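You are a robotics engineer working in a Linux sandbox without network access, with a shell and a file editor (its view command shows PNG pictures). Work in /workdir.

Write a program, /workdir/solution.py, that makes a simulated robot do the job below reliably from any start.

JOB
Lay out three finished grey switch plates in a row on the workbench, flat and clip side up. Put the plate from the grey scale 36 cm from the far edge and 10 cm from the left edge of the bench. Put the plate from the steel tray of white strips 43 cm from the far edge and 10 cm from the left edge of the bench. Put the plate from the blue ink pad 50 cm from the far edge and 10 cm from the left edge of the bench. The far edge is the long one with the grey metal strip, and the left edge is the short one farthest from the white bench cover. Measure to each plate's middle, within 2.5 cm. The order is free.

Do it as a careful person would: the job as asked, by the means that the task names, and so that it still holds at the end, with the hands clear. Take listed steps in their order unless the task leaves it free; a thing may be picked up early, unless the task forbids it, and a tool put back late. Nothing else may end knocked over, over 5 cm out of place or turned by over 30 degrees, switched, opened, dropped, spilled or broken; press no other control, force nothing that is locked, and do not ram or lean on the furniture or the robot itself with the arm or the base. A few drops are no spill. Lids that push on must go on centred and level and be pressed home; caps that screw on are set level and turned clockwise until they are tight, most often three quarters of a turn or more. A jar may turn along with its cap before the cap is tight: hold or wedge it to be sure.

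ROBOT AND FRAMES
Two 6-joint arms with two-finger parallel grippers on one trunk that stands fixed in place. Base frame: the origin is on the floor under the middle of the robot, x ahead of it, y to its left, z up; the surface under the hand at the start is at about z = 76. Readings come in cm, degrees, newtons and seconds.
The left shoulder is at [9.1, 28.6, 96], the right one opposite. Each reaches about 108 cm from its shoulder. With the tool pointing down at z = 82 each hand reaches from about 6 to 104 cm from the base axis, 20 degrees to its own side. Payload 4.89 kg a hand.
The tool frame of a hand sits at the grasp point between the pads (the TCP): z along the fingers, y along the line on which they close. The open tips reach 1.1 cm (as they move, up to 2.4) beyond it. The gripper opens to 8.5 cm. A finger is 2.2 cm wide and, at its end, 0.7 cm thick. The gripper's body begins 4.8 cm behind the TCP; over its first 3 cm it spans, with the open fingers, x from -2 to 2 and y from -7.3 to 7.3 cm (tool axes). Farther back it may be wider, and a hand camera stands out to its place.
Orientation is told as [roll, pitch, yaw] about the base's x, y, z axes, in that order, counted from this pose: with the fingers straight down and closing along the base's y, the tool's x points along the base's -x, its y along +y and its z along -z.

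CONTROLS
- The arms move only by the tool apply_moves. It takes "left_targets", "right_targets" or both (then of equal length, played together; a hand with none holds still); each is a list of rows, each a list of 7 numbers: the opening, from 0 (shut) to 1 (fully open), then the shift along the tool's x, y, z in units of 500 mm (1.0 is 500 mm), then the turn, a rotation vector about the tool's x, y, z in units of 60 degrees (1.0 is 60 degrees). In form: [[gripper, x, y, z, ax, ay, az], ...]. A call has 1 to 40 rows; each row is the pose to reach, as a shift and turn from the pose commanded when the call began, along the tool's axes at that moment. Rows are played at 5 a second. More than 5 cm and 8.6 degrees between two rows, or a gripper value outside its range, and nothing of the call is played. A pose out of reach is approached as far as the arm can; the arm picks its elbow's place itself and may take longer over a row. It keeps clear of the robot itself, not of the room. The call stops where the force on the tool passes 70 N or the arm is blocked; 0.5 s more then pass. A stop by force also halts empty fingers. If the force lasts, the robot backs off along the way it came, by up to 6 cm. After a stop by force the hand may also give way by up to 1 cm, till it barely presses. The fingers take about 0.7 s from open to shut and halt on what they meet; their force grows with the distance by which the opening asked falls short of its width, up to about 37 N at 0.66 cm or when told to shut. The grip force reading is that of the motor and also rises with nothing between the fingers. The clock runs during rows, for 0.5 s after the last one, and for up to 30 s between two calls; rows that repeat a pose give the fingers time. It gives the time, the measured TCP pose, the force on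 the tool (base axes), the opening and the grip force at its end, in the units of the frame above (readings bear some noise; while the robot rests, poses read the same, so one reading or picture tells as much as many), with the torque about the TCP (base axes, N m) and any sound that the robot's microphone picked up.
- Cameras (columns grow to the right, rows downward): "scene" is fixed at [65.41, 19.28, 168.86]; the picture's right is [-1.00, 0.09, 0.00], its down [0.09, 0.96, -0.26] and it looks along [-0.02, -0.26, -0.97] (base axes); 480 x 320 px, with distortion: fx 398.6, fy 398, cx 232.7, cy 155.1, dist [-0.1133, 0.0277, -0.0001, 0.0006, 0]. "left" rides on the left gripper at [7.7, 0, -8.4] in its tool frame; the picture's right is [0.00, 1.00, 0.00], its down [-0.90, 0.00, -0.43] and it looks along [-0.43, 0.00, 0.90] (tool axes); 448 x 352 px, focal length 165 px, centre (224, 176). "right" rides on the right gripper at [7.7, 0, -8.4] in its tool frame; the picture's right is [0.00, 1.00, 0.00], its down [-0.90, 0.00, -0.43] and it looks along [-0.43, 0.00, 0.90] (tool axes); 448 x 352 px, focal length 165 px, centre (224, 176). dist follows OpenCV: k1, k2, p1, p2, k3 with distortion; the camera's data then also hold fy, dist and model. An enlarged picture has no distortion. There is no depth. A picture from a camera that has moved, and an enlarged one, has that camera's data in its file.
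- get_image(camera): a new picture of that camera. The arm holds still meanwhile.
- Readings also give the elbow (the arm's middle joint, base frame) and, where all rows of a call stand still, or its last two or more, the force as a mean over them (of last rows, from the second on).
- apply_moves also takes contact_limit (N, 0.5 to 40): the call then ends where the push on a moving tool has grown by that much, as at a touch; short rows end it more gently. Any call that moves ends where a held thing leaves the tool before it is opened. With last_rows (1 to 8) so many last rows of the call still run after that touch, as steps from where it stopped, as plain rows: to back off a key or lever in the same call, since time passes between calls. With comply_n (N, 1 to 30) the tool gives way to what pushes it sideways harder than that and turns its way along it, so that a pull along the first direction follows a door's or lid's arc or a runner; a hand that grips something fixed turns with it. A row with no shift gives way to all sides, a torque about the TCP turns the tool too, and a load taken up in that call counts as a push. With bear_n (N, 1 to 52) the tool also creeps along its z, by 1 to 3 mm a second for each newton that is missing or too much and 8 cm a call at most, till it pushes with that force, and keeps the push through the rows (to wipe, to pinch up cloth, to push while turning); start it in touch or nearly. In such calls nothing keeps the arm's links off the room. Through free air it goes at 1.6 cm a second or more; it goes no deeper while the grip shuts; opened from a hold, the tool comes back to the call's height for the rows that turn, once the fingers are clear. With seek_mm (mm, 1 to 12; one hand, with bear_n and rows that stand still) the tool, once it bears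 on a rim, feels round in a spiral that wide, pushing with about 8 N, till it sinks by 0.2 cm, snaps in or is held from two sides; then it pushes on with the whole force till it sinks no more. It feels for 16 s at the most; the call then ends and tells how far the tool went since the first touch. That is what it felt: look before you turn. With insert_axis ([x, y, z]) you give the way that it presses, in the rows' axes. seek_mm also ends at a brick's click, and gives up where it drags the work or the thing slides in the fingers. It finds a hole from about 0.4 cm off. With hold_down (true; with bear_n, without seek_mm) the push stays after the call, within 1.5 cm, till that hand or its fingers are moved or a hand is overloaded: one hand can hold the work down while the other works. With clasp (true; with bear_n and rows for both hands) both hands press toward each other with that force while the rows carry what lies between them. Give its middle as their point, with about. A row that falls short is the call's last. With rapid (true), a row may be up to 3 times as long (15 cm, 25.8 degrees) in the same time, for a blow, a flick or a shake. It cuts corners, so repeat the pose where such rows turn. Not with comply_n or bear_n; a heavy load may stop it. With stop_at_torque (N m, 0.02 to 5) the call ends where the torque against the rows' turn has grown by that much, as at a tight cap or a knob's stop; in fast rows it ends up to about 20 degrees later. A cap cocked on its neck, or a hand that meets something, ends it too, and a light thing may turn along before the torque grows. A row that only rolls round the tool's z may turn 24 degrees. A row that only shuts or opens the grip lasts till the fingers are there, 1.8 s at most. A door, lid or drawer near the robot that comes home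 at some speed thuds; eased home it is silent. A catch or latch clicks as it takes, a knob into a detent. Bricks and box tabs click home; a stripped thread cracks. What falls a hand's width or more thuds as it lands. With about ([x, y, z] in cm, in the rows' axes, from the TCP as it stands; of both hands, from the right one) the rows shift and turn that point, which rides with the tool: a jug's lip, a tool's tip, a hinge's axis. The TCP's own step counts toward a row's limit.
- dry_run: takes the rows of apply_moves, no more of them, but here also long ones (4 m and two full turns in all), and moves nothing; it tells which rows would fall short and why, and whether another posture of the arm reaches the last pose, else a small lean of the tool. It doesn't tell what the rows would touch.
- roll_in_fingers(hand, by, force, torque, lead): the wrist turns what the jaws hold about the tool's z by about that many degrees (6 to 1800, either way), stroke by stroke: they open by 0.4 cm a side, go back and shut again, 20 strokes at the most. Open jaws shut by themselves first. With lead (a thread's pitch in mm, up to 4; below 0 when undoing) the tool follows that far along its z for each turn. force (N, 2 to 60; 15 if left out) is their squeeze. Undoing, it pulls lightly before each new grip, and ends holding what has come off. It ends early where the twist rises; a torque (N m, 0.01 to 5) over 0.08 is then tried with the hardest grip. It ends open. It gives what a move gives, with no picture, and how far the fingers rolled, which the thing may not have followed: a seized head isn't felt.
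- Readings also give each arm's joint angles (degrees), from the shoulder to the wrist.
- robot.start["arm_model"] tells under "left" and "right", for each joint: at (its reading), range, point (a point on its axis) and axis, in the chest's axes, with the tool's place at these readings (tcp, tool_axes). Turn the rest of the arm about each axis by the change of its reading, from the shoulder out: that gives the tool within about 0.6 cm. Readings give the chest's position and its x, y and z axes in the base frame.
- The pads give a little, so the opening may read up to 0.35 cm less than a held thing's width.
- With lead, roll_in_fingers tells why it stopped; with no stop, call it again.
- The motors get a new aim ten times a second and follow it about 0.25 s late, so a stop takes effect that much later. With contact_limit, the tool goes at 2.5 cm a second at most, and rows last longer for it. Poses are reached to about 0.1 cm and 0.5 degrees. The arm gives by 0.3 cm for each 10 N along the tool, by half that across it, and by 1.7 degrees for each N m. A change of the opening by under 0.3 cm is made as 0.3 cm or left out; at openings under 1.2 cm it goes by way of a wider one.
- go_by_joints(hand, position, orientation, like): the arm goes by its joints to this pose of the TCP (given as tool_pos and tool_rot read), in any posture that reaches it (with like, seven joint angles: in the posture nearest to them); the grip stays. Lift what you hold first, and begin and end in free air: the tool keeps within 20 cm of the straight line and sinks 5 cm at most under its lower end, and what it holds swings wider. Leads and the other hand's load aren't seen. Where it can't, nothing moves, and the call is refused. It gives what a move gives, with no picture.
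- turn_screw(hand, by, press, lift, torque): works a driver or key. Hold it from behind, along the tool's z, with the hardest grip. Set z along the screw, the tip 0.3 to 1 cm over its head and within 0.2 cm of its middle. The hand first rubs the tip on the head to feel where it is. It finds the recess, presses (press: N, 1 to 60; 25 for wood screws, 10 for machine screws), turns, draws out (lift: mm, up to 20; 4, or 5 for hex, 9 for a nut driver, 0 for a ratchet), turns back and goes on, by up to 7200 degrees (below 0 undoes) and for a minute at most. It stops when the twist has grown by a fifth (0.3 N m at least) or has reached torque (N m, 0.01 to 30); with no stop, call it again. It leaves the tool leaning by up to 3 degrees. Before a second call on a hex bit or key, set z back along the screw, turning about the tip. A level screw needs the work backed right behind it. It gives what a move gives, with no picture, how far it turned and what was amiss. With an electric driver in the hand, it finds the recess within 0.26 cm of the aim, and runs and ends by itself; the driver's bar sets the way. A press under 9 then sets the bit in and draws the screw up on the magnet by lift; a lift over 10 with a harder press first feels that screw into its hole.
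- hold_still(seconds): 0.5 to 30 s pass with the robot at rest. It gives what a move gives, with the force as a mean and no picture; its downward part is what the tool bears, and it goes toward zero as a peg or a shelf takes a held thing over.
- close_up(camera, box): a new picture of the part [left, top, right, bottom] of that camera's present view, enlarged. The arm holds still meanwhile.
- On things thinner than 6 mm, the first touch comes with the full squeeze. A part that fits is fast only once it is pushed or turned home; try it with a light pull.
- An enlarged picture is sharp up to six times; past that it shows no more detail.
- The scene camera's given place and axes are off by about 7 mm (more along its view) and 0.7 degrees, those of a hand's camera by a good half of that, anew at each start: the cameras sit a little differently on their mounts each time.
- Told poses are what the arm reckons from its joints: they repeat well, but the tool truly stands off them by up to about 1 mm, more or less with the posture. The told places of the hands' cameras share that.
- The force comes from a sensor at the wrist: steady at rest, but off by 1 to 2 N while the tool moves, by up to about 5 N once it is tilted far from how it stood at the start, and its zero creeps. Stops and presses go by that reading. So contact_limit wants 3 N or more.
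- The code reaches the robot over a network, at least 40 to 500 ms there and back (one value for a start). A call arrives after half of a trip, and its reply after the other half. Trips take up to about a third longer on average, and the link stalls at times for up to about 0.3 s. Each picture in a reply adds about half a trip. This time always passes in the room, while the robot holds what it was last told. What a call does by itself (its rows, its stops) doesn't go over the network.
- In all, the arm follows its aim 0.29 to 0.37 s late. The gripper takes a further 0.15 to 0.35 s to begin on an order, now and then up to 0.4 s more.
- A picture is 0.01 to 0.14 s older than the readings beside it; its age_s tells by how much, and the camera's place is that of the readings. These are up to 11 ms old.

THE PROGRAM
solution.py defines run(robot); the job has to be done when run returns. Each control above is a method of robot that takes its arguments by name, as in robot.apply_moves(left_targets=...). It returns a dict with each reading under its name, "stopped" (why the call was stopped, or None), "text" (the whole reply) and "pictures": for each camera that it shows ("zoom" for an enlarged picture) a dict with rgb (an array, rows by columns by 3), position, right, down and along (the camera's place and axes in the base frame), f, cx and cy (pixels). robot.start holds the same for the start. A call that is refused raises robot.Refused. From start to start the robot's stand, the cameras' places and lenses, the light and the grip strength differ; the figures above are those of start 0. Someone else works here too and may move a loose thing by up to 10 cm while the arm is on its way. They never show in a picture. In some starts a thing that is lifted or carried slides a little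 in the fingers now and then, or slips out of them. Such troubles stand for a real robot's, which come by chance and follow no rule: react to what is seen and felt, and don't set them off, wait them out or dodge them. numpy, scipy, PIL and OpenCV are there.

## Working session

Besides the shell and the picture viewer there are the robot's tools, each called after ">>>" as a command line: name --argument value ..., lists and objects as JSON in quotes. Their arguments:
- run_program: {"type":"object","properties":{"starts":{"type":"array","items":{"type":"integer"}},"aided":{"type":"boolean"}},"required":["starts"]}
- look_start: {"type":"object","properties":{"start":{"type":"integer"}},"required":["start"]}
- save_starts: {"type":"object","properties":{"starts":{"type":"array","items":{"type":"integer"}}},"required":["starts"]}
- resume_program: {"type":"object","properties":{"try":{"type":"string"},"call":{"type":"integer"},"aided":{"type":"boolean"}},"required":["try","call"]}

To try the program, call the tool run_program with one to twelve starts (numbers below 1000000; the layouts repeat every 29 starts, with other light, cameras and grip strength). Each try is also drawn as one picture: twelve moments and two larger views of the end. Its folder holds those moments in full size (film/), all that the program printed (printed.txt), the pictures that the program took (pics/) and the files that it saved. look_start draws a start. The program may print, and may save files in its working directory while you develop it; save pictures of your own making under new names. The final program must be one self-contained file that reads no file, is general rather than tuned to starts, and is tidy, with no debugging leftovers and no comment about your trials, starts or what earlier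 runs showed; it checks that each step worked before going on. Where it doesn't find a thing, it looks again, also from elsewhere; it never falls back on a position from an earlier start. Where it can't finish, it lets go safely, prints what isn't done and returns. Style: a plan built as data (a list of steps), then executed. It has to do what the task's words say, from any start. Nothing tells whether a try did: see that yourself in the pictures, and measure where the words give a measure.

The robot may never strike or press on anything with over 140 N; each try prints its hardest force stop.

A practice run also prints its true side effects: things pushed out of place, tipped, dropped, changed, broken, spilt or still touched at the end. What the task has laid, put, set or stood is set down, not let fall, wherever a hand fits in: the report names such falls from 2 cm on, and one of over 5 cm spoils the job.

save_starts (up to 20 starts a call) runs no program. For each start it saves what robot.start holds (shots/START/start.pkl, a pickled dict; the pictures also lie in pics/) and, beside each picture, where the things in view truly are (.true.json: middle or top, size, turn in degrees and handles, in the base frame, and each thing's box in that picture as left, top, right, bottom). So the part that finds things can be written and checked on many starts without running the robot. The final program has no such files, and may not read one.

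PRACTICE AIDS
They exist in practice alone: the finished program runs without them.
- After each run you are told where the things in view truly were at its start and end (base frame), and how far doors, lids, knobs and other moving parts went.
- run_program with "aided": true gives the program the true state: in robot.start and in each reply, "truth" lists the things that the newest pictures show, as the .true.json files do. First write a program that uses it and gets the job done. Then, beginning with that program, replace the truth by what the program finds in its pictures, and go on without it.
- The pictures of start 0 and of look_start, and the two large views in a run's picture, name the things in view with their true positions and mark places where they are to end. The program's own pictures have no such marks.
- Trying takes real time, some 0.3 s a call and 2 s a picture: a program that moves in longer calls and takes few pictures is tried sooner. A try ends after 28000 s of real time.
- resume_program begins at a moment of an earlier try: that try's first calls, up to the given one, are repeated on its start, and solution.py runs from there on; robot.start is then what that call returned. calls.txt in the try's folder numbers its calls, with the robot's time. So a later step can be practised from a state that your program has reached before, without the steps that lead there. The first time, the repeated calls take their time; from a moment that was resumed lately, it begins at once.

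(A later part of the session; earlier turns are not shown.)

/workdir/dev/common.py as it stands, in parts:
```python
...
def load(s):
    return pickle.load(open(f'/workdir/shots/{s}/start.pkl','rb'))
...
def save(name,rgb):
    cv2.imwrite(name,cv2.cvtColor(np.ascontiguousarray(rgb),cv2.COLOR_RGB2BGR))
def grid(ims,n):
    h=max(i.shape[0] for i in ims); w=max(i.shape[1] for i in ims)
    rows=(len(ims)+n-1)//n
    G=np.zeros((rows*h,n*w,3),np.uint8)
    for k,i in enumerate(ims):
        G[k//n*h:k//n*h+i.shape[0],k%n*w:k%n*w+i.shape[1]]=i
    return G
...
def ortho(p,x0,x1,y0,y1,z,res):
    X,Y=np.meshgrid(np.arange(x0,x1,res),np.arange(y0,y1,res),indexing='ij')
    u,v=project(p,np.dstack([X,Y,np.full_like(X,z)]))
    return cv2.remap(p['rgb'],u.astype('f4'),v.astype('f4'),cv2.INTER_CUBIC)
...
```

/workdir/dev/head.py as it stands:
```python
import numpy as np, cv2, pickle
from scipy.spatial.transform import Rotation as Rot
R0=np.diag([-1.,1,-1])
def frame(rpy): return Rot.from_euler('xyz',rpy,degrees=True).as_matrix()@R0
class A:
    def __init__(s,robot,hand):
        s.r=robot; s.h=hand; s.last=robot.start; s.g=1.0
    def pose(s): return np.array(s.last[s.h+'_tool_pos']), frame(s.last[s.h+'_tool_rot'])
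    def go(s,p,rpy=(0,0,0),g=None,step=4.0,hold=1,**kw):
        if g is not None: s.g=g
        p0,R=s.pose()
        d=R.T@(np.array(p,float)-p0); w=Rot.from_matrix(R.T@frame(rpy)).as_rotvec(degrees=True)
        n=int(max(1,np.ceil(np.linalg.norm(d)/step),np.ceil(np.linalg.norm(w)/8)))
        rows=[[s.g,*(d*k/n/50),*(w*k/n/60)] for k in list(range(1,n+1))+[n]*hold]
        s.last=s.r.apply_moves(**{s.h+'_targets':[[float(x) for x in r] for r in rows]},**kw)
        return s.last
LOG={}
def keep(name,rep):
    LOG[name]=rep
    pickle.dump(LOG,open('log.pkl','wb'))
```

```bash
cd /workdir/dev; python3 -c "
from common import *
def green(i):
    f=np.log(cv2.GaussianBlur(i.astype('f4'),(0,0),1.0)+25)
    g=f[...,1]-0.6*f[...,0]-0.4*f[...,2]
    g-=np.median(g)
    return np.dstack([np.clip(128+g*1500,0,255).astype('u1')]*3)
L=pickle.load(open('../runs/003_start0/log.pkl','rb'))
ims=[green(list(L[k]['pictures'].values())[0]['rgb']) for k in ('scale5z','ink5z','tray5z','edge2')]
for s in (0,2,5,11,13,14,15,18):
    ims.append(green(load(s)['pictures']['scene']['rgb']))
save('b.png',grid(ims,4))
"
```

```text
(no output)
```

View /workdir/dev/b.png

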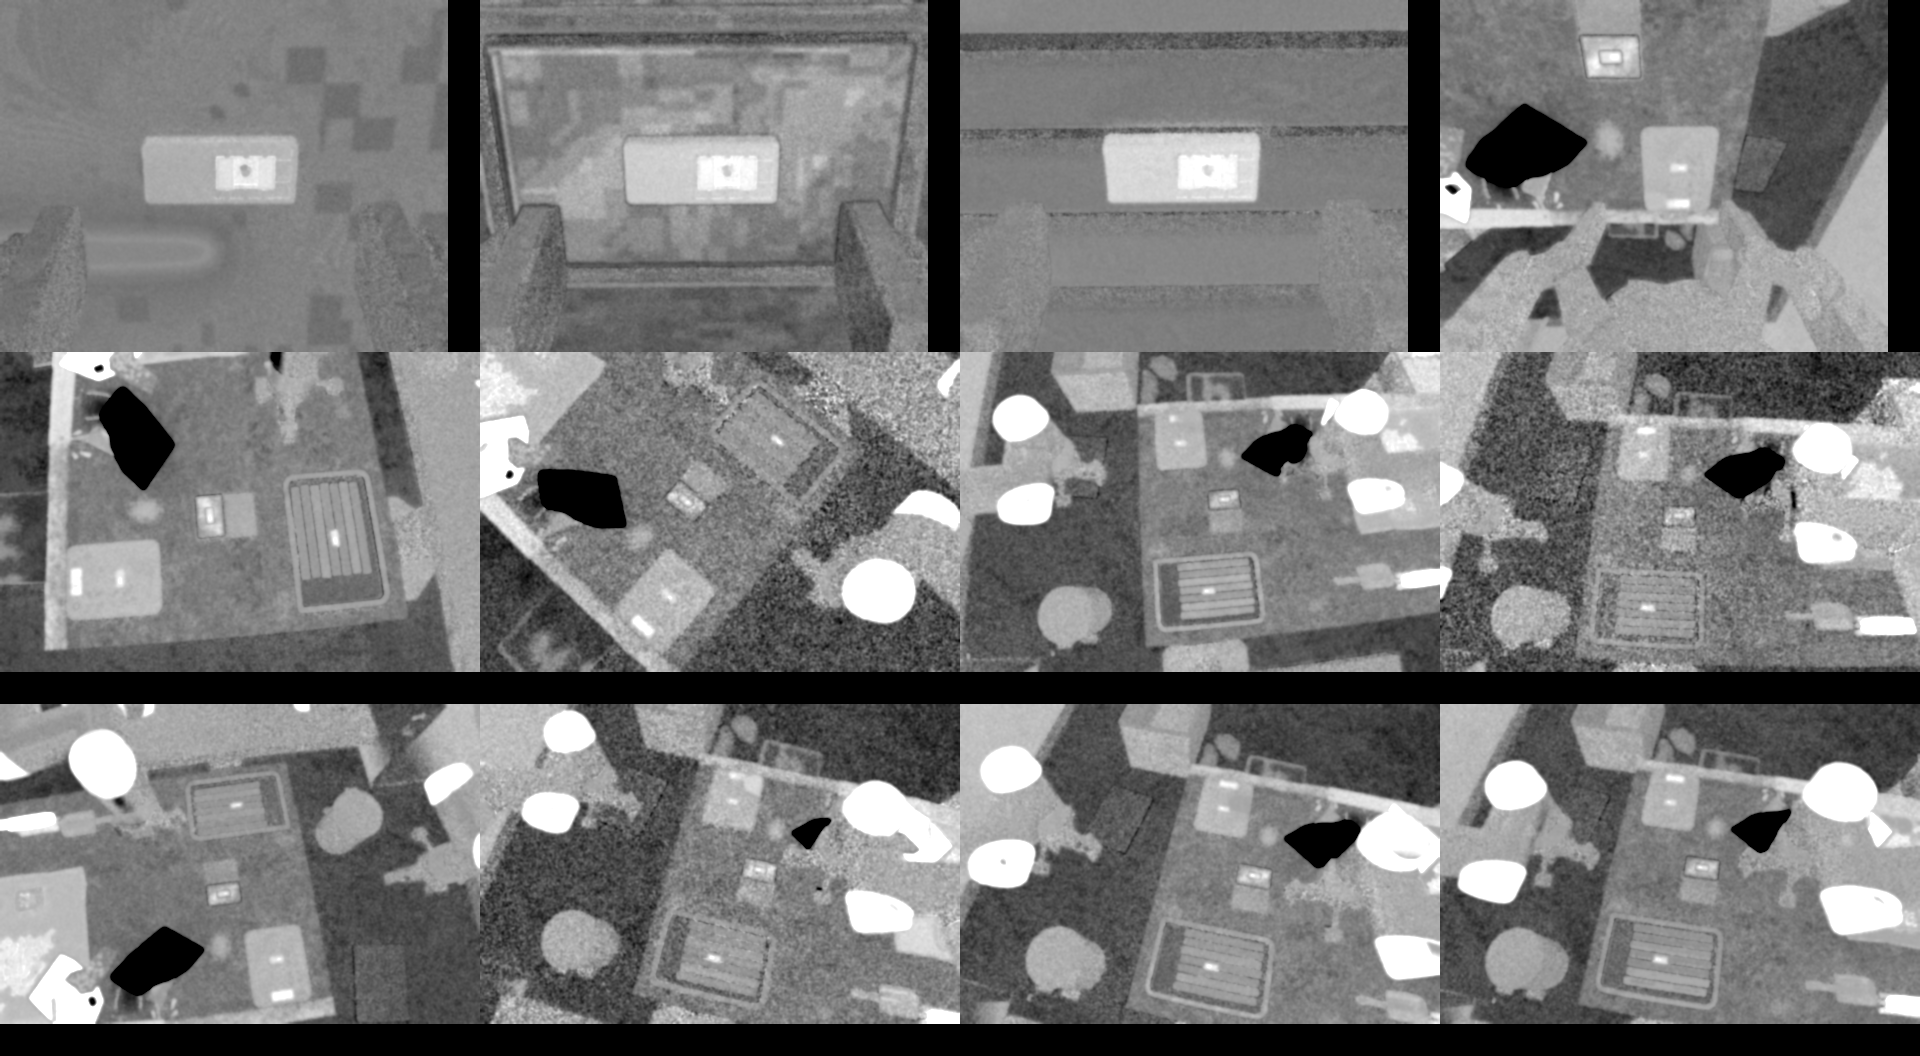

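```bash
cd /workdir; cp dev/head.py solution.py; cat >> solution.py <<'EOF'
def tip(o): return np.interp(o,[0,1.7,2.5,3.63,4.25,5.12,5.92,6.85,8.53],[2.42,2.46,2.44,2.33,2.26,2.11,1.96,1.72,1.10])
def things(rep): return rep['truth'] if isinstance(rep['truth'],list) else rep['truth']['things']
def plates(rep): return [t for t in things(rep) if t['name']=='assembled switch plate']
LOG=[]; TXT=[]
def keep(name,rep): LOG.append((name,rep))
def note(*a): TXT.append(' '.join(map(str,a)))
def proj(c,p):
    d=np.array(p)-c['position']; return c['cx']+c['f']*d@c['right']/(d@c['along']), c['cy']+c['f']*d@c['down']/(d@c['along'])
def zoom(robot,p,name,w=56,cam='left',full=True):
    im=robot.get_image(camera=cam); keep(name,im)
    c=im['pictures'][cam]; u,v=proj(c,p); H,W=c['rgb'].shape[:2]; h=w*H/W
    u=np.clip(u,w,W-w); v=np.clip(v,h,H-h)
    z=robot.close_up(camera=cam,box=[int(u-w),int(v-h),int(u+w),int(v+h)]); keep(name+'z',z)
    note('  see',name,[(t['centre'],t['yaw'],t['tilt']) for t in plates(im)])
    return im
def brief(n,r): note(n,r['time_s'],r['left_tool_pos'],r['left_tool_rot'],r['left_opening'],r['left_gripper_force'],r['left_ft_force'],(r['stopped'] or '')[:70],{k:v for k,v in r.items() if not k.startswith(('left_','right_','chest','left j','text','stopped','time','pict','truth'))})
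def run(robot):
    try: main(robot)
    finally:
        pickle.dump(LOG,open('log.pkl','wb')); open('notes.txt','w').write('\n'.join(TXT))
def main(robot):
    L=A(robot,'left'); R=A(robot,'right')
    keep('start',robot.start)
    P=sorted(plates(robot.start),key=lambda t:-t['centre'][0])
    P=[P[0]]+[t for k,t in enumerate(P) if k and t['centre']!=P[k-1]['centre']]
    r=R.go([45,-50,105])
    ox,oy=P[0]['centre'][0]-91.2,P[0]['centre'][1]-10
    zoom(robot,P[0]['centre'],'scene',60,'scene')
    brief('survey',L.go([90+ox,14+oy,98],(0,-20,0))); keep('far',robot.get_image(camera='left'))
    brief('survey',L.go([68+ox,18+oy,100],(0,0,0))); keep('side',robot.get_image(camera='left'))
    known={'scale':np.array(P[0]['centre']),'tray':np.array(P[2]['centre']),'ink':np.array(P[1]['centre'])}
    def find(im,name):
        c=[t for t in plates(im) if all(np.linalg.norm(np.array(t['centre'])-v)>1.2 for k,v in known.items() if k!=name)]
        return min(c,key=lambda t:np.linalg.norm(np.array(t['centre'])-known[name])) if c else None
    for name,t,gx in (('scale',P[0],74),('tray',P[2],67),('ink',P[1],60)):
      p=np.array(t['centre']); goal=np.array([gx+ox,15+oy,76.25])
      for attempt in range(3):
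        for k in range(4):
            yaw=(t['yaw'])%180-90
            rr=np.hypot(p[0]-6,p[1]-42); lean=-max(0,(rr-90.5)*2.7)
            if k==0: 
                brief('high',L.go([p[0]-3,p[1],p[2]+13],(0,lean,0),g=0.65,hold=1)); im=zoom(robot,p,name+'high',75)
            else:
                brief('over',L.go([p[0],p[1],p[2]+6],(0,lean,yaw),g=0.65,hold=1)); im=zoom(robot,p,name+'over')
            t=find(im,name) or t
            q=np.array(t['centre'])
            ok=np.linalg.norm(q-p)<0.3
            if not ok: print('MOVED',name,k,L.last['time_s'],p,t['centre'],t['yaw'],t['tilt'])
            p=q; known[name]=p
            if ok and k: break
        a=np.radians(-lean); o=(0,lean,yaw)
        p0=p+[-2.1*np.sin(a),0,0]
        z=t['foot_top_z'][0]
        brief('down',L.go([p0[0],p0[1],z+3],o,hold=0))
        brief('feel',L.go([p0[0],p0[1],z+1.6],o,hold=0,step=0.25,contact_limit=3))
        zz=L.pose()[0][2]+0.36
        brief('back',L.go([p0[0],p0[1],zz],o,hold=0))
        im=zoom(robot,p,name+'pre'); u=find(im,name)
        if np.linalg.norm(np.array(u['centre'])-p)>0.3: print('MOVED late',name,p,u['centre'],u['yaw'],u['tilt'])
        brief('close',L.go([p0[0],p0[1],zz],o,g=0.3,hold=0))
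        H=zz+1.8
        brief('lift',L.go([p0[0],p0[1],H],o,step=1.5))
        im=zoom(robot,L.pose()[0]-[0,0,2.2],name+'held')
        if L.last['left_opening']>3.2:
            brief('carry',L.go([goal[0],goal[1],H],(0,lean,0),step=3))
            im=zoom(robot,L.pose()[0]-[0,0,2.2],name+'carried')
        if L.last['left_opening']>3.2:
            brief('lower',L.go([goal[0]-2.1*np.sin(a),goal[1],79.3],(0,lean,0)))
        if L.last['left_opening']>3.2:
            brief('lower',L.go([goal[0]-2.1*np.sin(a),goal[1],78.0],(0,lean,0),step=0.2,contact_limit=3))
        if L.last['left_opening']<3.2:
            w=L.pose()[0]; known[name]=w-[0,0,2.2]
            L.go([w[0],w[1],90],g=.65); sc=zoom(robot,[w[0],w[1],76],name+'lost',75)
            t=find(sc,name)
            print('LOST',name,L.last['time_s'],w,t and (t['centre'],t['yaw'],t['tilt']))
            if not t: break
            p=np.array(t['centre']); known[name]=p
            continue
        brief('open',L.go(L.pose()[0],(0,lean,0),g=0.65,hold=0))
        brief('up',L.go([goal[0],goal[1],84]))
        im=zoom(robot,goal,name+'put'); known[name]=goal; known[name]=np.array(find(im,name)['centre'])
        break
    L.go([69+ox,15+oy,92]); zoom(robot,[67+ox,15+oy,76],'row',112)
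    L.go([60,40,100])
    zoom(robot,[67+ox,15+oy,76],'end',60,'scene')
EOF
```

```text
(no output)
```

>>> run_program --starts '[4,5,6,7,8,11,13,14,15,17]' --aided true

```text
start 4: the program ran to its end; ended at 77 s after 85 calls; force stops 0; side effects: none; picture: runs/006_start4/film.png
truly, at the start (base frame, cm): assembled switch plate middle [86.2, 5.0, 78.0], turned 90.0 degrees; workbench top [75.0, -78.0, 76.0], turned 90.0 degrees; assembled switch plate middle [64.6, -8.0, 77.6], turned 90.0 degrees; assembled switch plate middle [36.0, 0.0, 77.8], turned 90.0 degrees; ink pad middle [61.0, -8.0, 76.8], turned 90.0 degrees; white plastic strip middle [43.8, -2.2, 77.0], turned 180.0 degrees; white plastic strip middle [41.4, -2.5, 77.0], turned 180.0 degrees; white plastic strip middle [39.0, -2.2, 77.0], turned 180.0 degrees; white plastic strip middle [36.6, -2.5, 77.0], turned 180.0 degrees; fitted contact clip middle [36.0, 0.6, 77.9], turned 90.0 degrees; white plastic strip middle [34.2, -2.2, 77.0], turned 180.0 degrees; steel tray middle [36.0, 0.0, 77.2], turned 180.0 degrees; white plastic strip middle [31.8, -2.5, 77.0], turned 180.0 degrees; white plastic strip middle [29.4, -2.2, 77.0], turned 180.0 degrees; red plastic bag middle [82.9, -32.2, 77.4]
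truly, at the end (base frame, cm): assembled switch plate middle [69.1, 10.1, 76.2], turned 90.0 degrees; workbench top [75.0, -78.0, 76.0], turned 90.0 degrees; assembled switch plate middle [55.0, 10.0, 76.2], turned 90.0 degrees; assembled switch plate middle [62.0, 10.0, 76.2], turned 90.0 degrees; metal scoop middle [35.0, -50.0, 78.1], turned 90.0 degrees; hand brush middle [32.5, -75.4, 79.9], turned 90.0 degrees; fitted contact clip middle [62.0, 10.6, 76.3], turned 90.0 degrees; fitted contact clip middle [55.0, 10.6, 76.3], turned 90.0 degrees; steel clip dish middle [58.0, -72.5, 76.5], turned 94.0 degrees; fitted contact clip middle [69.1, 10.7, 76.3], turned 90.0 degrees; moulded switch plate middle [69.9, -65.5, 76.2], turned -56.0 degrees; moulded switch plate middle [71.6, -66.8, 76.7], turned -96.0 degrees; moulded switch plate middle [73.3, -66.0, 76.2], turned -126.0 degrees; moulded switch plate middle [72.7, -69.5, 77.2], turned -84.0 degrees; moulded switch plate middle [73.4, -68.1, 76.7], turned -111.0 degrees; moulded switch plate middle [71.7, -69.9, 76.2], turned 117.0 degrees
truly, parts that move: digital scale tare button slides from 0 (shut) to 2 (open) mm: -0 at the start, -0 to -0 on the way, -0 at the end

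start 5: the program ran to its end; ended at 109 s after 106 calls; force stops 0; side effects: none; picture: runs/006_start5/film.png
truly, at the start (base frame, cm): assembled switch plate middle [91.2, 5.0, 78.0], turned 90.0 degrees; assembled switch plate middle [69.6, -8.0, 77.6], turned 90.0 degrees; assembled switch plate middle [41.0, 0.0, 77.8], turned 90.0 degrees; fitted contact clip middle [69.6, -7.4, 77.7], turned 90.0 degrees; ink pad middle [66.0, -8.0, 76.8], turned 90.0 degrees; red plastic bag middle [87.9, -32.2, 77.4]; small parts tin middle [94.5, -29.9, 76.7], turned 148.0 degrees; white plastic strip middle [48.8, -2.2, 77.0], turned 180.0 degrees; white plastic strip middle [46.4, -2.5, 77.0], turned 180.0 degrees; white plastic strip middle [44.0, -2.2, 77.0], turned 180.0 degrees; pliers handle middle [96.0, -37.8, 76.6], turned to 0.0 degrees (shut 0.0, open 17.0); white plastic strip middle [41.6, -2.5, 77.0], turned 180.0 degrees; plastic sprue middle [100.2, -27.3, 76.2], turned 157.0 degrees; flat-nose pliers middle [93.8, -42.4, 76.6], turned 91.0 degrees; digital scale middle [93.0, 5.0, 76.9], turned 90.0 degrees; bag of contact clips middle [87.6, -51.1, 76.5]
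truly, at the end (base frame, cm): assembled switch plate middle [74.0, 10.0, 76.2], turned 90.0 degrees; workbench top [80.0, -78.0, 76.0], turned 90.0 degrees; assembled switch plate middle [60.0, 10.0, 76.2], turned 90.0 degrees; assembled switch plate middle [67.0, 10.0, 76.2], turned 90.0 degrees; metal scoop middle [40.0, -50.0, 78.1], turned 90.0 degrees; hand brush middle [37.5, -75.4, 79.9], turned 90.0 degrees; fitted contact clip middle [60.0, 10.6, 76.3], turned 90.0 degrees; fitted contact clip middle [67.0, 10.6, 76.3], turned 90.0 degrees; fitted contact clip middle [74.0, 10.6, 76.3], turned 90.0 degrees; steel clip dish middle [63.0, -72.5, 76.5], turned 94.0 degrees; moulded switch plate middle [74.9, -65.5, 76.2], turned -56.0 degrees
truly, parts that move: pliers handle turns from 0 (shut) to 17 (open) degrees: 0 at the start, 0 to 0 on the way, 0 at the end; digital scale tare button slides from 0 (shut) to 2 (open) mm: -0 at the start, -0 to -0 on the way, -0 at the end
LOST ink 79.2 [60.04  9.79 81.49] ([62.2, 6.7, 76.2], 90.0, 0)

start 6: the program ran to its end; ended at 96 s after 85 calls; force stops 0; side effects: none; picture: runs/006_start6/film.png
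truly, at the start (base frame, cm): assembled switch plate middle [91.2, 10.0, 78.0], turned 90.0 degrees; workbench top [80.0, -73.0, 76.0], turned 90.0 degrees; assembled switch plate middle [69.6, -3.0, 77.6], turned 90.0 degrees; assembled switch plate middle [41.0, 5.0, 77.8], turned 90.0 degrees; ink pad middle [66.0, -3.0, 76.8], turned 90.0 degrees; white plastic strip middle [48.8, 2.8, 77.0], turned -180.0 degrees; white plastic strip middle [46.4, 2.5, 77.0], turned -180.0 degrees; white plastic strip middle [44.0, 2.8, 77.0], turned -180.0 degrees; red plastic bag middle [87.9, -27.1, 77.4]; white plastic strip middle [41.6, 2.5, 77.0], turned -180.0 degrees; white plastic strip middle [39.2, 2.8, 77.0], turned -180.0 degrees; fitted contact clip middle [41.0, 5.6, 77.9], turned 90.0 degrees; steel tray middle [41.0, 5.0, 77.2], turned -180.0 degrees; white plastic strip middle [36.8, 2.5, 77.0], turned -180.0 degrees; white plastic strip middle [34.4, 2.8, 77.0], turned -180.0 degrees; metal scoop middle [40.0, -45.0, 78.1], turned 90.0 degrees
truly, at the end (base frame, cm): assembled switch plate middle [74.0, 15.0, 76.2], turned 90.0 degrees; workbench top [80.0, -73.0, 76.0], turned 90.0 degrees; assembled switch plate middle [60.0, 15.0, 76.2], turned 90.0 degrees; assembled switch plate middle [67.0, 15.0, 76.2], turned 91.0 degrees; metal scoop middle [40.0, -45.0, 78.1], turned 90.0 degrees; hand brush middle [37.5, -70.4, 79.9], turned 90.0 degrees; fitted contact clip middle [60.0, 15.6, 76.3], turned 90.0 degrees; fitted contact clip middle [67.0, 15.6, 76.3], turned 91.0 degrees; fitted contact clip middle [74.0, 15.6, 76.3], turned 90.0 degrees; steel clip dish middle [63.0, -67.5, 76.5], turned 94.0 degrees; moulded switch plate middle [74.9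, -60.4, 76.2], turned -56.0 degrees; moulded switch plate middle [76.6, -61.7, 76.7], turned -96.0 degrees
truly, parts that move: digital scale tare button slides from 0 (shut) to 2 (open) mm: -0 at the start, -0 to -0 on the way, -0 at the end

start 7: the program ran to its end; ended at 93 s after 85 calls; force stops 0; side effects: none; picture: runs/006_start7/film.png
truly, at the start (base frame, cm): assembled switch plate middle [86.2, 5.0, 78.0], turned 90.0 degrees; workbench top [75.0, -78.0, 76.0], turned 90.0 degrees; assembled switch plate middle [64.6, -8.0, 77.6], turned 90.0 degrees; assembled switch plate middle [36.0, 0.0, 77.8], turned 90.0 degrees; fitted contact clip middle [64.6, -7.4, 77.7], turned 90.0 degrees; ink pad middle [61.0, -8.0, 76.8], turned 90.0 degrees; white plastic strip middle [43.8, -2.2, 77.0], turned 180.0 degrees; white plastic strip middle [41.4, -2.5, 77.0], turned 180.0 degrees; white plastic strip middle [39.0, -2.2, 77.0], turned 180.0 degrees; white plastic strip middle [36.6, -2.5, 77.0], turned 180.0 degrees; fitted contact clip middle [36.0, 0.6, 77.9], turned 90.0 degrees; white plastic strip middle [34.2, -2.2, 77.0], turned 180.0 degrees; steel tray middle [36.0, 0.0, 77.2], turned 180.0 degrees; white plastic strip middle [31.8, -2.5, 77.0], turned 180.0 degrees; white plastic strip middle [29.4, -2.2, 77.0], turned 180.0 degrees; fitted contact clip middle [86.2, 5.6, 78.1], turned 90.0 degrees
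truly, at the end (base frame, cm): assembled switch plate middle [69.0, 10.0, 76.2], turned 90.0 degrees; assembled switch plate middle [55.1, 10.0, 76.2], turned 90.0 degrees; assembled switch plate middle [61.9, 9.9, 76.2], turned 90.0 degrees; metal scoop middle [35.0, -50.0, 78.1], turned 90.0 degrees; hand brush middle [32.5, -75.4, 79.9], turned 90.0 degrees; fitted contact clip middle [61.9, 10.6, 76.3], turned 90.0 degrees; fitted contact clip middle [55.1, 10.6, 76.3], turned 90.0 degrees; steel clip dish middle [58.0, -72.5, 76.5], turned 94.0 degrees; fitted contact clip middle [69.0, 10.6, 76.3], turned 90.0 degrees; moulded switch plate middle [69.9, -65.5, 76.2], turned -56.0 degrees; moulded switch plate middle [71.6, -66.8, 76.7], turned -96.0 degrees; moulded switch plate middle [73.3, -66.0, 76.2], turned -126.0 degrees; moulded switch plate middle [73.4, -68.1, 76.7], turned -111.0 degrees
truly, parts that move: digital scale tare button slides from 0 (shut) to 2 (open) mm: -0 at the start, -0 to -0 on the way, -0 at the end

start 8: the program ran to its end; ended at 106 s after 106 calls; force stops 0; side effects: none; picture: runs/006_start8/film.png
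truly, at the start (base frame, cm): assembled switch plate middle [91.2, 5.0, 78.0], turned 90.0 degrees; workbench top [80.0, -78.0, 76.0], turned 90.0 degrees; assembled switch plate middle [69.6, -8.0, 77.6], turned 90.0 degrees; assembled switch plate middle [41.0, 0.0, 77.8], turned 90.0 degrees; fitted contact clip middle [69.6, -7.4, 77.7], turned 90.0 degrees; ink pad middle [66.0, -8.0, 76.8], turned 90.0 degrees; red plastic bag middle [87.9, -32.2, 77.4]; small parts tin middle [94.5, -29.9, 76.7], turned 148.0 degrees; white plastic strip middle [48.8, -2.2, 77.0], turned 180.0 degrees; pliers handle middle [96.0, -37.8, 76.6], turned to 0.0 degrees (shut 0.0, open 17.0); white plastic strip middle [46.4, -2.5, 77.0], turned 180.0 degrees; white plastic strip middle [44.0, -2.2, 77.0], turned 180.0 degrees; bag of contact clips middle [87.6, -51.1, 76.5]; white plastic strip middle [41.6, -2.5, 77.0], turned 180.0 degrees; metal scoop middle [40.0, -50.0, 78.1], turned 90.0 degrees; white plastic strip middle [39.2, -2.2, 77.0], turned 180.0 degrees
truly, at the end (base frame, cm): assembled switch plate middle [74.0, 10.1, 76.2], turned 90.0 degrees; assembled switch plate middle [60.1, 10.0, 76.2], turned 90.0 degrees; assembled switch plate middle [67.0, 10.0, 76.2], turned 90.0 degrees; metal scoop middle [40.0, -50.0, 78.1], turned 90.0 degrees; hand brush middle [37.5, -75.4, 79.9], turned 90.0 degrees; fitted contact clip middle [60.1, 10.7, 76.3], turned 90.0 degrees; fitted contact clip middle [67.0, 10.7, 76.3], turned 90.0 degrees; fitted contact clip middle [74.0, 10.7, 76.3], turned 90.0 degrees; steel clip dish middle [63.0, -72.5, 76.5], turned 94.0 degrees; moulded switch plate middle [74.9, -65.5, 76.2], turned -56.0 degrees
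truly, parts that move: pliers handle turns from 0 (shut) to 17 (open) degrees: 0 at the start, 0 to 0 on the way, 0 at the end; digital scale tare button slides from 0 (shut) to 2 (open) mm: -0 at the start, -0 to -0 on the way, -0 at the end
LOST tray 52.9 [66.94 10.04 81.74] ([62.7, 8.3, 76.2], 93.0, 0)

start 11: the program ran to its end; ended at 104 s after 85 calls; force stops 0; side effects: none; picture: runs/006_start11/film.png
truly, at the start (base frame, cm): assembled switch plate middle [91.2, 5.0, 78.0], turned 90.0 degrees; workbench top [80.0, -78.0, 76.0], turned 90.0 degrees; assembled switch plate middle [69.6, -8.0, 77.6], turned 90.0 degrees; assembled switch plate middle [41.0, 0.0, 77.8], turned 90.0 degrees; ink pad middle [66.0, -8.0, 76.8], turned 90.0 degrees; red plastic bag middle [87.9, -32.2, 77.4]; white plastic strip middle [48.8, -2.2, 77.0], turned 180.0 degrees; fitted contact clip middle [41.0, 0.6, 77.9], turned 90.0 degrees; white plastic strip middle [46.4, -2.5, 77.0], turned 180.0 degrees; metal scoop middle [40.0, -50.0, 78.1], turned 90.0 degrees; small parts tin middle [94.5, -29.9, 76.7], turned 148.0 degrees; steel tray middle [41.0, 0.0, 77.2], turned 180.0 degrees; white plastic strip middle [44.0, -2.2, 77.0], turned 180.0 degrees; white plastic strip middle [41.6, -2.5, 77.0], turned 180.0 degrees; white plastic strip middle [39.2, -2.2, 77.0], turned 180.0 degrees; pliers handle middle [96.0, -37.8, 76.6], turned to 0.0 degrees (shut 0.0, open 17.0)
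truly, at the end (base frame, cm): assembled switch plate middle [74.0, 10.0, 76.2], turned 90.0 degrees; workbench top [80.0, -78.0, 76.0], turned 90.0 degrees; assembled switch plate middle [60.1, 10.0, 76.2], turned 90.0 degrees; assembled switch plate middle [67.0, 10.0, 76.2], turned 90.0 degrees; metal scoop middle [40.0, -50.0, 78.1], turned 90.0 degrees; hand brush middle [37.5, -75.4, 79.9], turned 90.0 degrees; fitted contact clip middle [60.1, 10.6, 76.3], turned 90.0 degrees; fitted contact clip middle [67.0, 10.6, 76.3], turned 90.0 degrees; fitted contact clip middle [74.0, 10.7, 76.3], turned 90.0 degrees; steel clip dish middle [63.0, -72.5, 76.5], turned 94.0 degrees; moulded switch plate middle [74.9, -65.5, 76.2], turned -56.0 degrees
truly, parts that move: pliers handle turns from 0 (shut) to 17 (open) degrees: 0 at the start, 0 to 0 on the way, 0 at the end; digital scale tare button slides from 0 (shut) to 2 (open) mm: -0 at the start, -0 to -0 on the way, -0 at the end

start 13: the program ran to its end; ended at 98 s after 85 calls; force stops 0; side effects: none; picture: runs/006_start13/film.png
truly, at the start (base frame, cm): assembled switch plate middle [86.2, 5.0, 78.0], turned 90.0 degrees; workbench top [75.0, -78.0, 76.0], turned 90.0 degrees; assembled switch plate middle [64.6, -8.0, 77.6], turned 90.0 degrees; assembled switch plate middle [36.0, 0.0, 77.8], turned 90.0 degrees; ink pad middle [61.0, -8.0, 76.8], turned 90.0 degrees; white plastic strip middle [43.8, -2.2, 77.0], turned 180.0 degrees; white plastic strip middle [41.4, -2.5, 77.0], turned 180.0 degrees; white plastic strip middle [39.0, -2.2, 77.0], turned 180.0 degrees; white plastic strip middle [36.6, -2.5, 77.0], turned 180.0 degrees; fitted contact clip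 middle [36.0, 0.6, 77.9], turned 90.0 degrees; white plastic strip middle [34.2, -2.2, 77.0], turned 180.0 degrees; steel tray middle [36.0, 0.0, 77.2], turned 180.0 degrees; white plastic strip middle [31.8, -2.5, 77.0], turned 180.0 degrees; white plastic strip middle [29.4, -2.2, 77.0], turned 180.0 degrees; digital scale middle [88.0, 5.0, 76.9], turned 90.0 degrees; digital scale tare button middle [96.6, 10.5, 77.9], slid to -0.0 (shut 0.0, open 0.2)
truly, at the end (base frame, cm): assembled switch plate middle [69.0, 10.0, 76.2], turned 90.0 degrees; workbench top [75.0, -78.0, 76.0], turned 90.0 degrees; assembled switch plate middle [55.1, 10.0, 76.2], turned 90.0 degrees; assembled switch plate middle [62.1, 10.0, 76.2], turned 90.0 degrees; metal scoop middle [35.0, -50.0, 78.1], turned 90.0 degrees; hand brush middle [32.5, -75.4, 79.9], turned 90.0 degrees; fitted contact clip middle [62.1, 10.6, 76.3], turned 90.0 degrees; fitted contact clip middle [55.1, 10.6, 76.3], turned 90.0 degrees; steel clip dish middle [58.0, -72.5, 76.5], turned 94.0 degrees; fitted contact clip middle [69.0, 10.6, 76.3], turned 90.0 degrees; moulded switch plate middle [69.9, -65.5, 76.2], turned -56.0 degrees; moulded switch plate middle [71.6, -66.8, 76.7], turned -96.0 degrees; moulded switch plate middle [73.3, -66.0, 76.2], turned -126.0 degrees; moulded switch plate middle [72.7, -69.5, 77.2], turned -84.0 degrees; moulded switch plate middle [73.4, -68.1, 76.7], turned -111.0 degrees; moulded switch plate middle [71.7, -69.9, 76.2], turned 117.0 degrees
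truly, parts that move: digital scale tare button slides from 0 (shut) to 2 (open) mm: -0 at the start, -0 to -0 on the way, -0 at the end

start 14: the program ran to its end; ended at 86 s after 85 calls; force stops 0; side effects: none; picture: runs/006_start14/film.png
truly, at the start (base frame, cm): assembled switch plate middle [91.2, 5.0, 78.0], turned 90.0 degrees; assembled switch plate middle [69.6, -8.0, 77.6], turned 90.0 degrees; assembled switch plate middle [41.0, 0.0, 77.8], turned 90.0 degrees; fitted contact clip middle [69.6, -7.4, 77.7], turned 90.0 degrees; ink pad middle [66.0, -8.0, 76.8], turned 90.0 degrees; white plastic strip middle [48.8, -2.2, 77.0], turned 180.0 degrees; white plastic strip middle [46.4, -2.5, 77.0], turned 180.0 degrees; white plastic strip middle [44.0, -2.2, 77.0], turned 180.0 degrees; white plastic strip middle [41.6, -2.5, 77.0], turned 180.0 degrees; fitted contact clip middle [41.0, 0.6, 77.9], turned 90.0 degrees; white plastic strip middle [39.2, -2.2, 77.0], turned 180.0 degrees; steel tray middle [41.0, 0.0, 77.2], turned 180.0 degrees; red plastic bag middle [87.9, -32.2, 77.4]; white plastic strip middle [36.8, -2.5, 77.0], turned 180.0 degrees; white plastic strip middle [34.4, -2.2, 77.0], turned 180.0 degrees; digital scale middle [93.0, 5.0, 76.9], turned 90.0 degrees
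truly, at the end (base frame, cm): assembled switch plate middle [74.0, 10.0, 76.2], turned 90.0 degrees; workbench top [80.0, -78.0, 76.0], turned 90.0 degrees; assembled switch plate middle [60.1, 10.0, 76.2], turned 90.0 degrees; assembled switch plate middle [67.1, 10.0, 76.2], turned 90.0 degrees; metal scoop middle [40.0, -50.0, 78.1], turned 90.0 degrees; hand brush middle [37.5, -75.4, 79.9], turned 90.0 degrees; fitted contact clip middle [60.1, 10.7, 76.3], turned 90.0 degrees; fitted contact clip middle [67.1, 10.6, 76.3], turned 90.0 degrees; fitted contact clip middle [74.0, 10.6, 76.3], turned 90.0 degrees; steel clip dish middle [63.0, -72.5, 76.5], turned 94.0 degrees; moulded switch plate middle [74.9, -65.5, 76.2], turned -56.0 degrees
truly, parts that move: digital scale tare button slides from 0 (shut) to 2 (open) mm: -0 at the start, -0 to -0 on the way, -0 at the end; pliers handle turns from 0 (shut) to 17 (open) degrees: 0 at the start, 0 to 0 on the way, 0 at the end

start 15: the program ran to its end; ended at 78 s after 85 calls; force stops 0; side effects: none; picture: runs/006_start15/film.png
truly, at the start (base frame, cm): assembled switch plate middle [91.2, 10.0, 78.0], turned 90.0 degrees; workbench top [80.0, -73.0, 76.0], turned 90.0 degrees; assembled switch plate middle [69.6, -3.0, 77.6], turned 90.0 degrees; assembled switch plate middle [41.0, 5.0, 77.8], turned 90.0 degrees; white plastic strip middle [48.8, 2.8, 77.0], turned 180.0 degrees; ink pad middle [66.0, -3.0, 76.8], turned 90.0 degrees; white plastic strip middle [46.4, 2.5, 77.0], turned 180.0 degrees; white plastic strip middle [44.0, 2.8, 77.0], turned 180.0 degrees; white plastic strip middle [41.6, 2.5, 77.0], turned 180.0 degrees; fitted contact clip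 middle [41.0, 5.6, 77.9], turned 90.0 degrees; white plastic strip middle [39.2, 2.8, 77.0], turned 180.0 degrees; steel tray middle [41.0, 5.0, 77.2], turned 180.0 degrees; white plastic strip middle [36.8, 2.5, 77.0], turned 180.0 degrees; white plastic strip middle [34.4, 2.8, 77.0], turned 180.0 degrees; red plastic bag middle [87.9, -27.2, 77.4]
truly, at the end (base frame, cm): assembled switch plate middle [74.0, 15.0, 76.2], turned 90.0 degrees; assembled switch plate middle [60.0, 15.0, 76.2], turned 90.0 degrees; assembled switch plate middle [67.1, 15.0, 76.2], turned 90.0 degrees; metal scoop middle [40.0, -45.0, 78.1], turned 90.0 degrees; hand brush middle [37.5, -70.4, 79.9], turned 90.0 degrees; fitted contact clip middle [60.0, 15.6, 76.3], turned 90.0 degrees; fitted contact clip middle [67.1, 15.6, 76.3], turned 90.0 degrees; fitted contact clip middle [74.0, 15.6, 76.3], turned 90.0 degrees; steel clip dish middle [63.0, -67.5, 76.5], turned 94.0 degrees; moulded switch plate middle [74.9, -60.5, 76.2], turned -56.0 degrees; moulded switch plate middle [76.6, -61.8, 76.7], turned -96.0 degrees
truly, parts that move: digital scale tare button slides from 0 (shut) to 2 (open) mm: -0 at the start, -0 to -0 on the way, -0 at the end; pliers handle turns from 0 (shut) to 17 (open) degrees: 0 at the start, 0 to 0 on the way, 0 at the end

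start 17: the program ran to its end; ended at 71 s after 85 calls; force stops 0; side effects: none; picture: runs/006_start17/film.png
truly, at the start (base frame, cm): assembled switch plate middle [91.2, 5.0, 78.0], turned 90.0 degrees; workbench top [80.0, -78.0, 76.0], turned 90.0 degrees; assembled switch plate middle [69.6, -8.0, 77.6], turned 90.0 degrees; assembled switch plate middle [41.0, 0.0, 77.8], turned 90.0 degrees; ink pad middle [66.0, -8.0, 76.8], turned 90.0 degrees; white plastic strip middle [48.8, -2.2, 77.0], turned 180.0 degrees; white plastic strip middle [46.4, -2.5, 77.0], turned 180.0 degrees; white plastic strip middle [44.0, -2.2, 77.0], turned 180.0 degrees; white plastic strip middle [41.6, -2.5, 77.0], turned 180.0 degrees; white plastic strip middle [39.2, -2.2, 77.0], turned 180.0 degrees; fitted contact clip middle [41.0, 0.6, 77.9], turned 90.0 degrees; white plastic strip middle [36.8, -2.5, 77.0], turned 180.0 degrees; steel tray middle [41.0, 0.0, 77.2], turned 180.0 degrees; metal scoop middle [40.0, -50.0, 78.1], turned 90.0 degrees; white plastic strip middle [34.4, -2.2, 77.0], turned 180.0 degrees; red plastic bag middle [87.9, -32.2, 77.4]
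truly, at the end (base frame, cm): assembled switch plate middle [74.1, 10.0, 76.2], turned 90.0 degrees; assembled switch plate middle [60.0, 10.0, 76.2], turned 90.0 degrees; assembled switch plate middle [67.0, 10.0, 76.2], turned 90.0 degrees; metal scoop middle [40.0, -50.0, 78.1], turned 90.0 degrees; hand brush middle [37.5, -75.4, 79.9], turned 90.0 degrees; fitted contact clip middle [60.0, 10.6, 76.3], turned 90.0 degrees; fitted contact clip middle [67.0, 10.6, 76.3], turned 90.0 degrees; fitted contact clip middle [74.1, 10.6, 76.3], turned 90.0 degrees; steel clip dish middle [63.0, -72.5, 76.5], turned 94.0 degrees; moulded switch plate middle [74.9, -65.5, 76.2], turned -56.0 degrees
truly, parts that move: digital scale tare button slides from 0 (shut) to 2 (open) mm: -0 at the start, -0 to -0 on the way, -0 at the end
```

```bash
cd /workdir; grep -B4 -A2 -m1 "lost" runs/006_start5/notes.txt | cut -c1-220; grep -B4 -m1 "lost" runs/006_start8/notes.txt | cut -c1-220; grep -h -E "^(feel|close)" runs/006_start{4,5}/notes.txt | cut -c1-90; cd dev; cat >> common.py <<'EOF'
import glob
def logs(pat='006_start*'):
    for d in sorted(glob.glob('/workdir/runs/'+pat)):
        yield d.split('/')[-1], pickle.load(open(d+'/log.pkl','rb'))
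def things(rep): return rep['truth'] if isinstance(rep['truth'],list) else rep['truth']['things']
def tplates(rep): return [t for t in things(rep) if t['name']=='assembled switch plate']
EOF
python3 -c "
from common import *
ims=[];acc=[]
for n,L in logs():
    seen={}
    for name,r in L:
        for t in things(r):
            if t['name'] in ('ink pad','digital scale','steel tray','metal scoop','hand brush','small parts tin','red plastic bag','flat-nose pliers','plastic sprue','steel clip dish'):
                seen.setdefault(t['name'],[]).append(t['centre'])
    mv={k:np.ptp(v,axis=0).max() for k,v in seen.items()}
    print(n,{k:v for k,v in mv.items() if v>0.25},end='; ')
    D=dict(L[::-1])
    for k in ('scale','tray','ink'):
        p=D[k+'overz']['pictures']['zoom']
        t=min(tplates(D[k+'over']),key=lambda t:np.linalg.norm(t['centre']-p['position']-16*p['along']))
        c=t['centre']; ims.append(ortho(p,c[0]-2,c[0]+2,c[1]-3,c[1]+3,t['foot_top_z'][1],0.02))
for i in ims: cv2.rectangle(i,(int(150-92.5),int(100-42.5)),(int(150+92.5),int(100+42.5)),(255,0,0),1)
save('b.png',grid(ims,6))
"
```

```text
lift 73.5 [69.61, -7.99, 81.52] [-0.2, 0.2, -0.1] 3.68 30.2 [0.3, 0.6, -0.6]  {}
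  see inkheld [([74.0, 10.0, 76.2], 90.0, 0), ([69.7, -8.0, 79.4], 90.0, 1), ([67.0, 10.0, 76.2], 90.0, 0)]
carry 76.7 [60.04, 9.79, 81.49] [-0.2, -0.2, -0.1] 2.6 0.1 [0.1, 0.3, -0.2] stopped in row 8 (left hand): the held thing left the tool; the comman {}
  see inkcarried [([74.0, 10.0, 76.2], 90.0, 0), ([62.2, 6.7, 76.2], 90.0, 0), ([67.0, 10.0, 76.2], 90.0, 0)]
  see inklost [([74.0, 10.0, 76.2], 90.0, 0), ([62.2, 6.7, 76.2], 90.0, 0), ([67.0, 10.0, 76.2], 90.0, 0)]
high 81.3 [59.25, 6.67, 89.16] [-0.1, 0.3, -0.1] 5.48 0.0 [0.1, 0.8, -0.1]  {}
  see inkhigh [([74.0, 10.0, 76.2], 90.0, 0), ([62.2, 6.7, 76.2], 90.0, 0), ([67.0, 10.0, 76.2], 90.0, 0)]
lift 47.2 [41.0, 0.06, 81.7] [0.0, 0.1, 0.0] 3.67 35.6 [0.1, 0.2, -1.0]  {}
  see trayheld [([74.0, 10.1, 76.2], 90.0, 0), ([69.6, -8.0, 77.6], 90.0, 0), ([41.0, 0.1, 79.6], 90.0, 0)]
carry 50.6 [66.94, 10.04, 81.74] [-0.1, 0.2, 0.0] 2.6 0.0 [0.3, 0.0, -0.1] stopped in row 11 (left hand): the held thing left the tool; the comma {}
  see traycarried [([74.0, 10.1, 76.2], 90.0, 0), ([69.6, -8.0, 77.6], 90.0, 0), ([62.7, 8.3, 76.2], 93.0, 0)]
  see traylost [([74.0, 10.1, 76.2], 90.0, 0), ([69.6, -8.0, 77.6], 90.0, 0), ([62.7, 8.3, 76.2], 93.0, 0)]
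feel 15.6 [86.27, 4.96, 79.8] [0.0, 0.1, 0.0] 5.52 0.1 [0.7, 0.3, 1.8] stopped in row 6 (l
close 18.5 [86.18, 5.01, 80.14] [0.0, 0.1, 0.0] 3.67 40.5 [-0.1, 0.1, 0.1]  {}
feel 37.0 [36.02, -0.0, 79.59] [0.1, -0.1, 0.0] 5.61 0.1 [-0.1, 0.2, 1.1] stopped in row 6
close 39.8 [36.01, -0.0, 79.95] [0.1, 0.0, 0.0] 3.67 41.0 [0.2, -0.3, 0.4]  {}
feel 58.4 [64.63, -8.0, 79.4] [0.0, -0.1, 0.1] 5.61 0.5 [-0.5, 0.3, 1.4] stopped in row 6 
close 61.3 [64.63, -8.0, 79.8] [-0.1, -0.2, 0.1] 3.67 40.3 [-0.2, -0.2, 0.9]  {}
feel 18.1 [90.97, 5.03, 79.88] [0.0, -6.4, 0.3] 5.52 0.2 [-0.2, 0.4, 1.3] stopped in row 7
close 21.6 [90.96, 4.92, 80.28] [0.0, -6.4, -0.2] 3.68 30.9 [-0.2, 0.2, -0.2]  {}
feel 43.5 [41.03, -0.0, 79.56] [0.1, 0.0, -0.1] 5.6 0.1 [0.2, 0.3, 1.3] stopped in row 6 (
close 47.0 [40.97, -0.0, 79.89] [0.0, -0.5, 0.4] 3.72 31.0 [0.0, 0.3, 1.3]  {}
feel 68.7 [69.61, -8.0, 79.36] [-0.2, 0.2, -0.1] 5.6 0.3 [0.1, 0.1, 1.2] stopped in row 6 
close 72.1 [69.58, -8.03, 79.8] [0.3, 0.1, -0.1] 3.68 30.7 [0.0, 0.0, 0.2]  {}
feel 87.5 [62.22, 6.68, 78.0] [0.1, -0.1, 0.1] 5.48 0.1 [0.1, 0.0, 0.9] stopped in row 6 (
close 91.0 [62.21, 6.68, 78.4] [0.1, -0.2, -0.4] 3.68 31.2 [-0.1, 0.3, 0.2]  {}
006_start11 {'plastic sprue': np.float64(2.700000000000003)}; 006_start13 {'plastic sprue': np.float64(4.800000000000001)}; 006_start14 {'plastic sprue': np.float64(4.800000000000001)}; 006_start15 {'plastic sprue': np.float64(3.3000000000000007)}; 006_start17 {'plastic sprue': np.float64(4.800000000000001)}; 006_start4 {'plastic sprue': np.float64(4.800000000000001)}; 006_start5 {'plastic sprue': np.float64(2.700000000000003)}; 006_start6 {'plastic sprue': np.float64(3.3999999999999986)}; 006_start7 {'plastic sprue': np.float64(3.3000000000000007)}; 006_start8 {'plastic sprue': np.float64(2.700000000000003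)}; 
```

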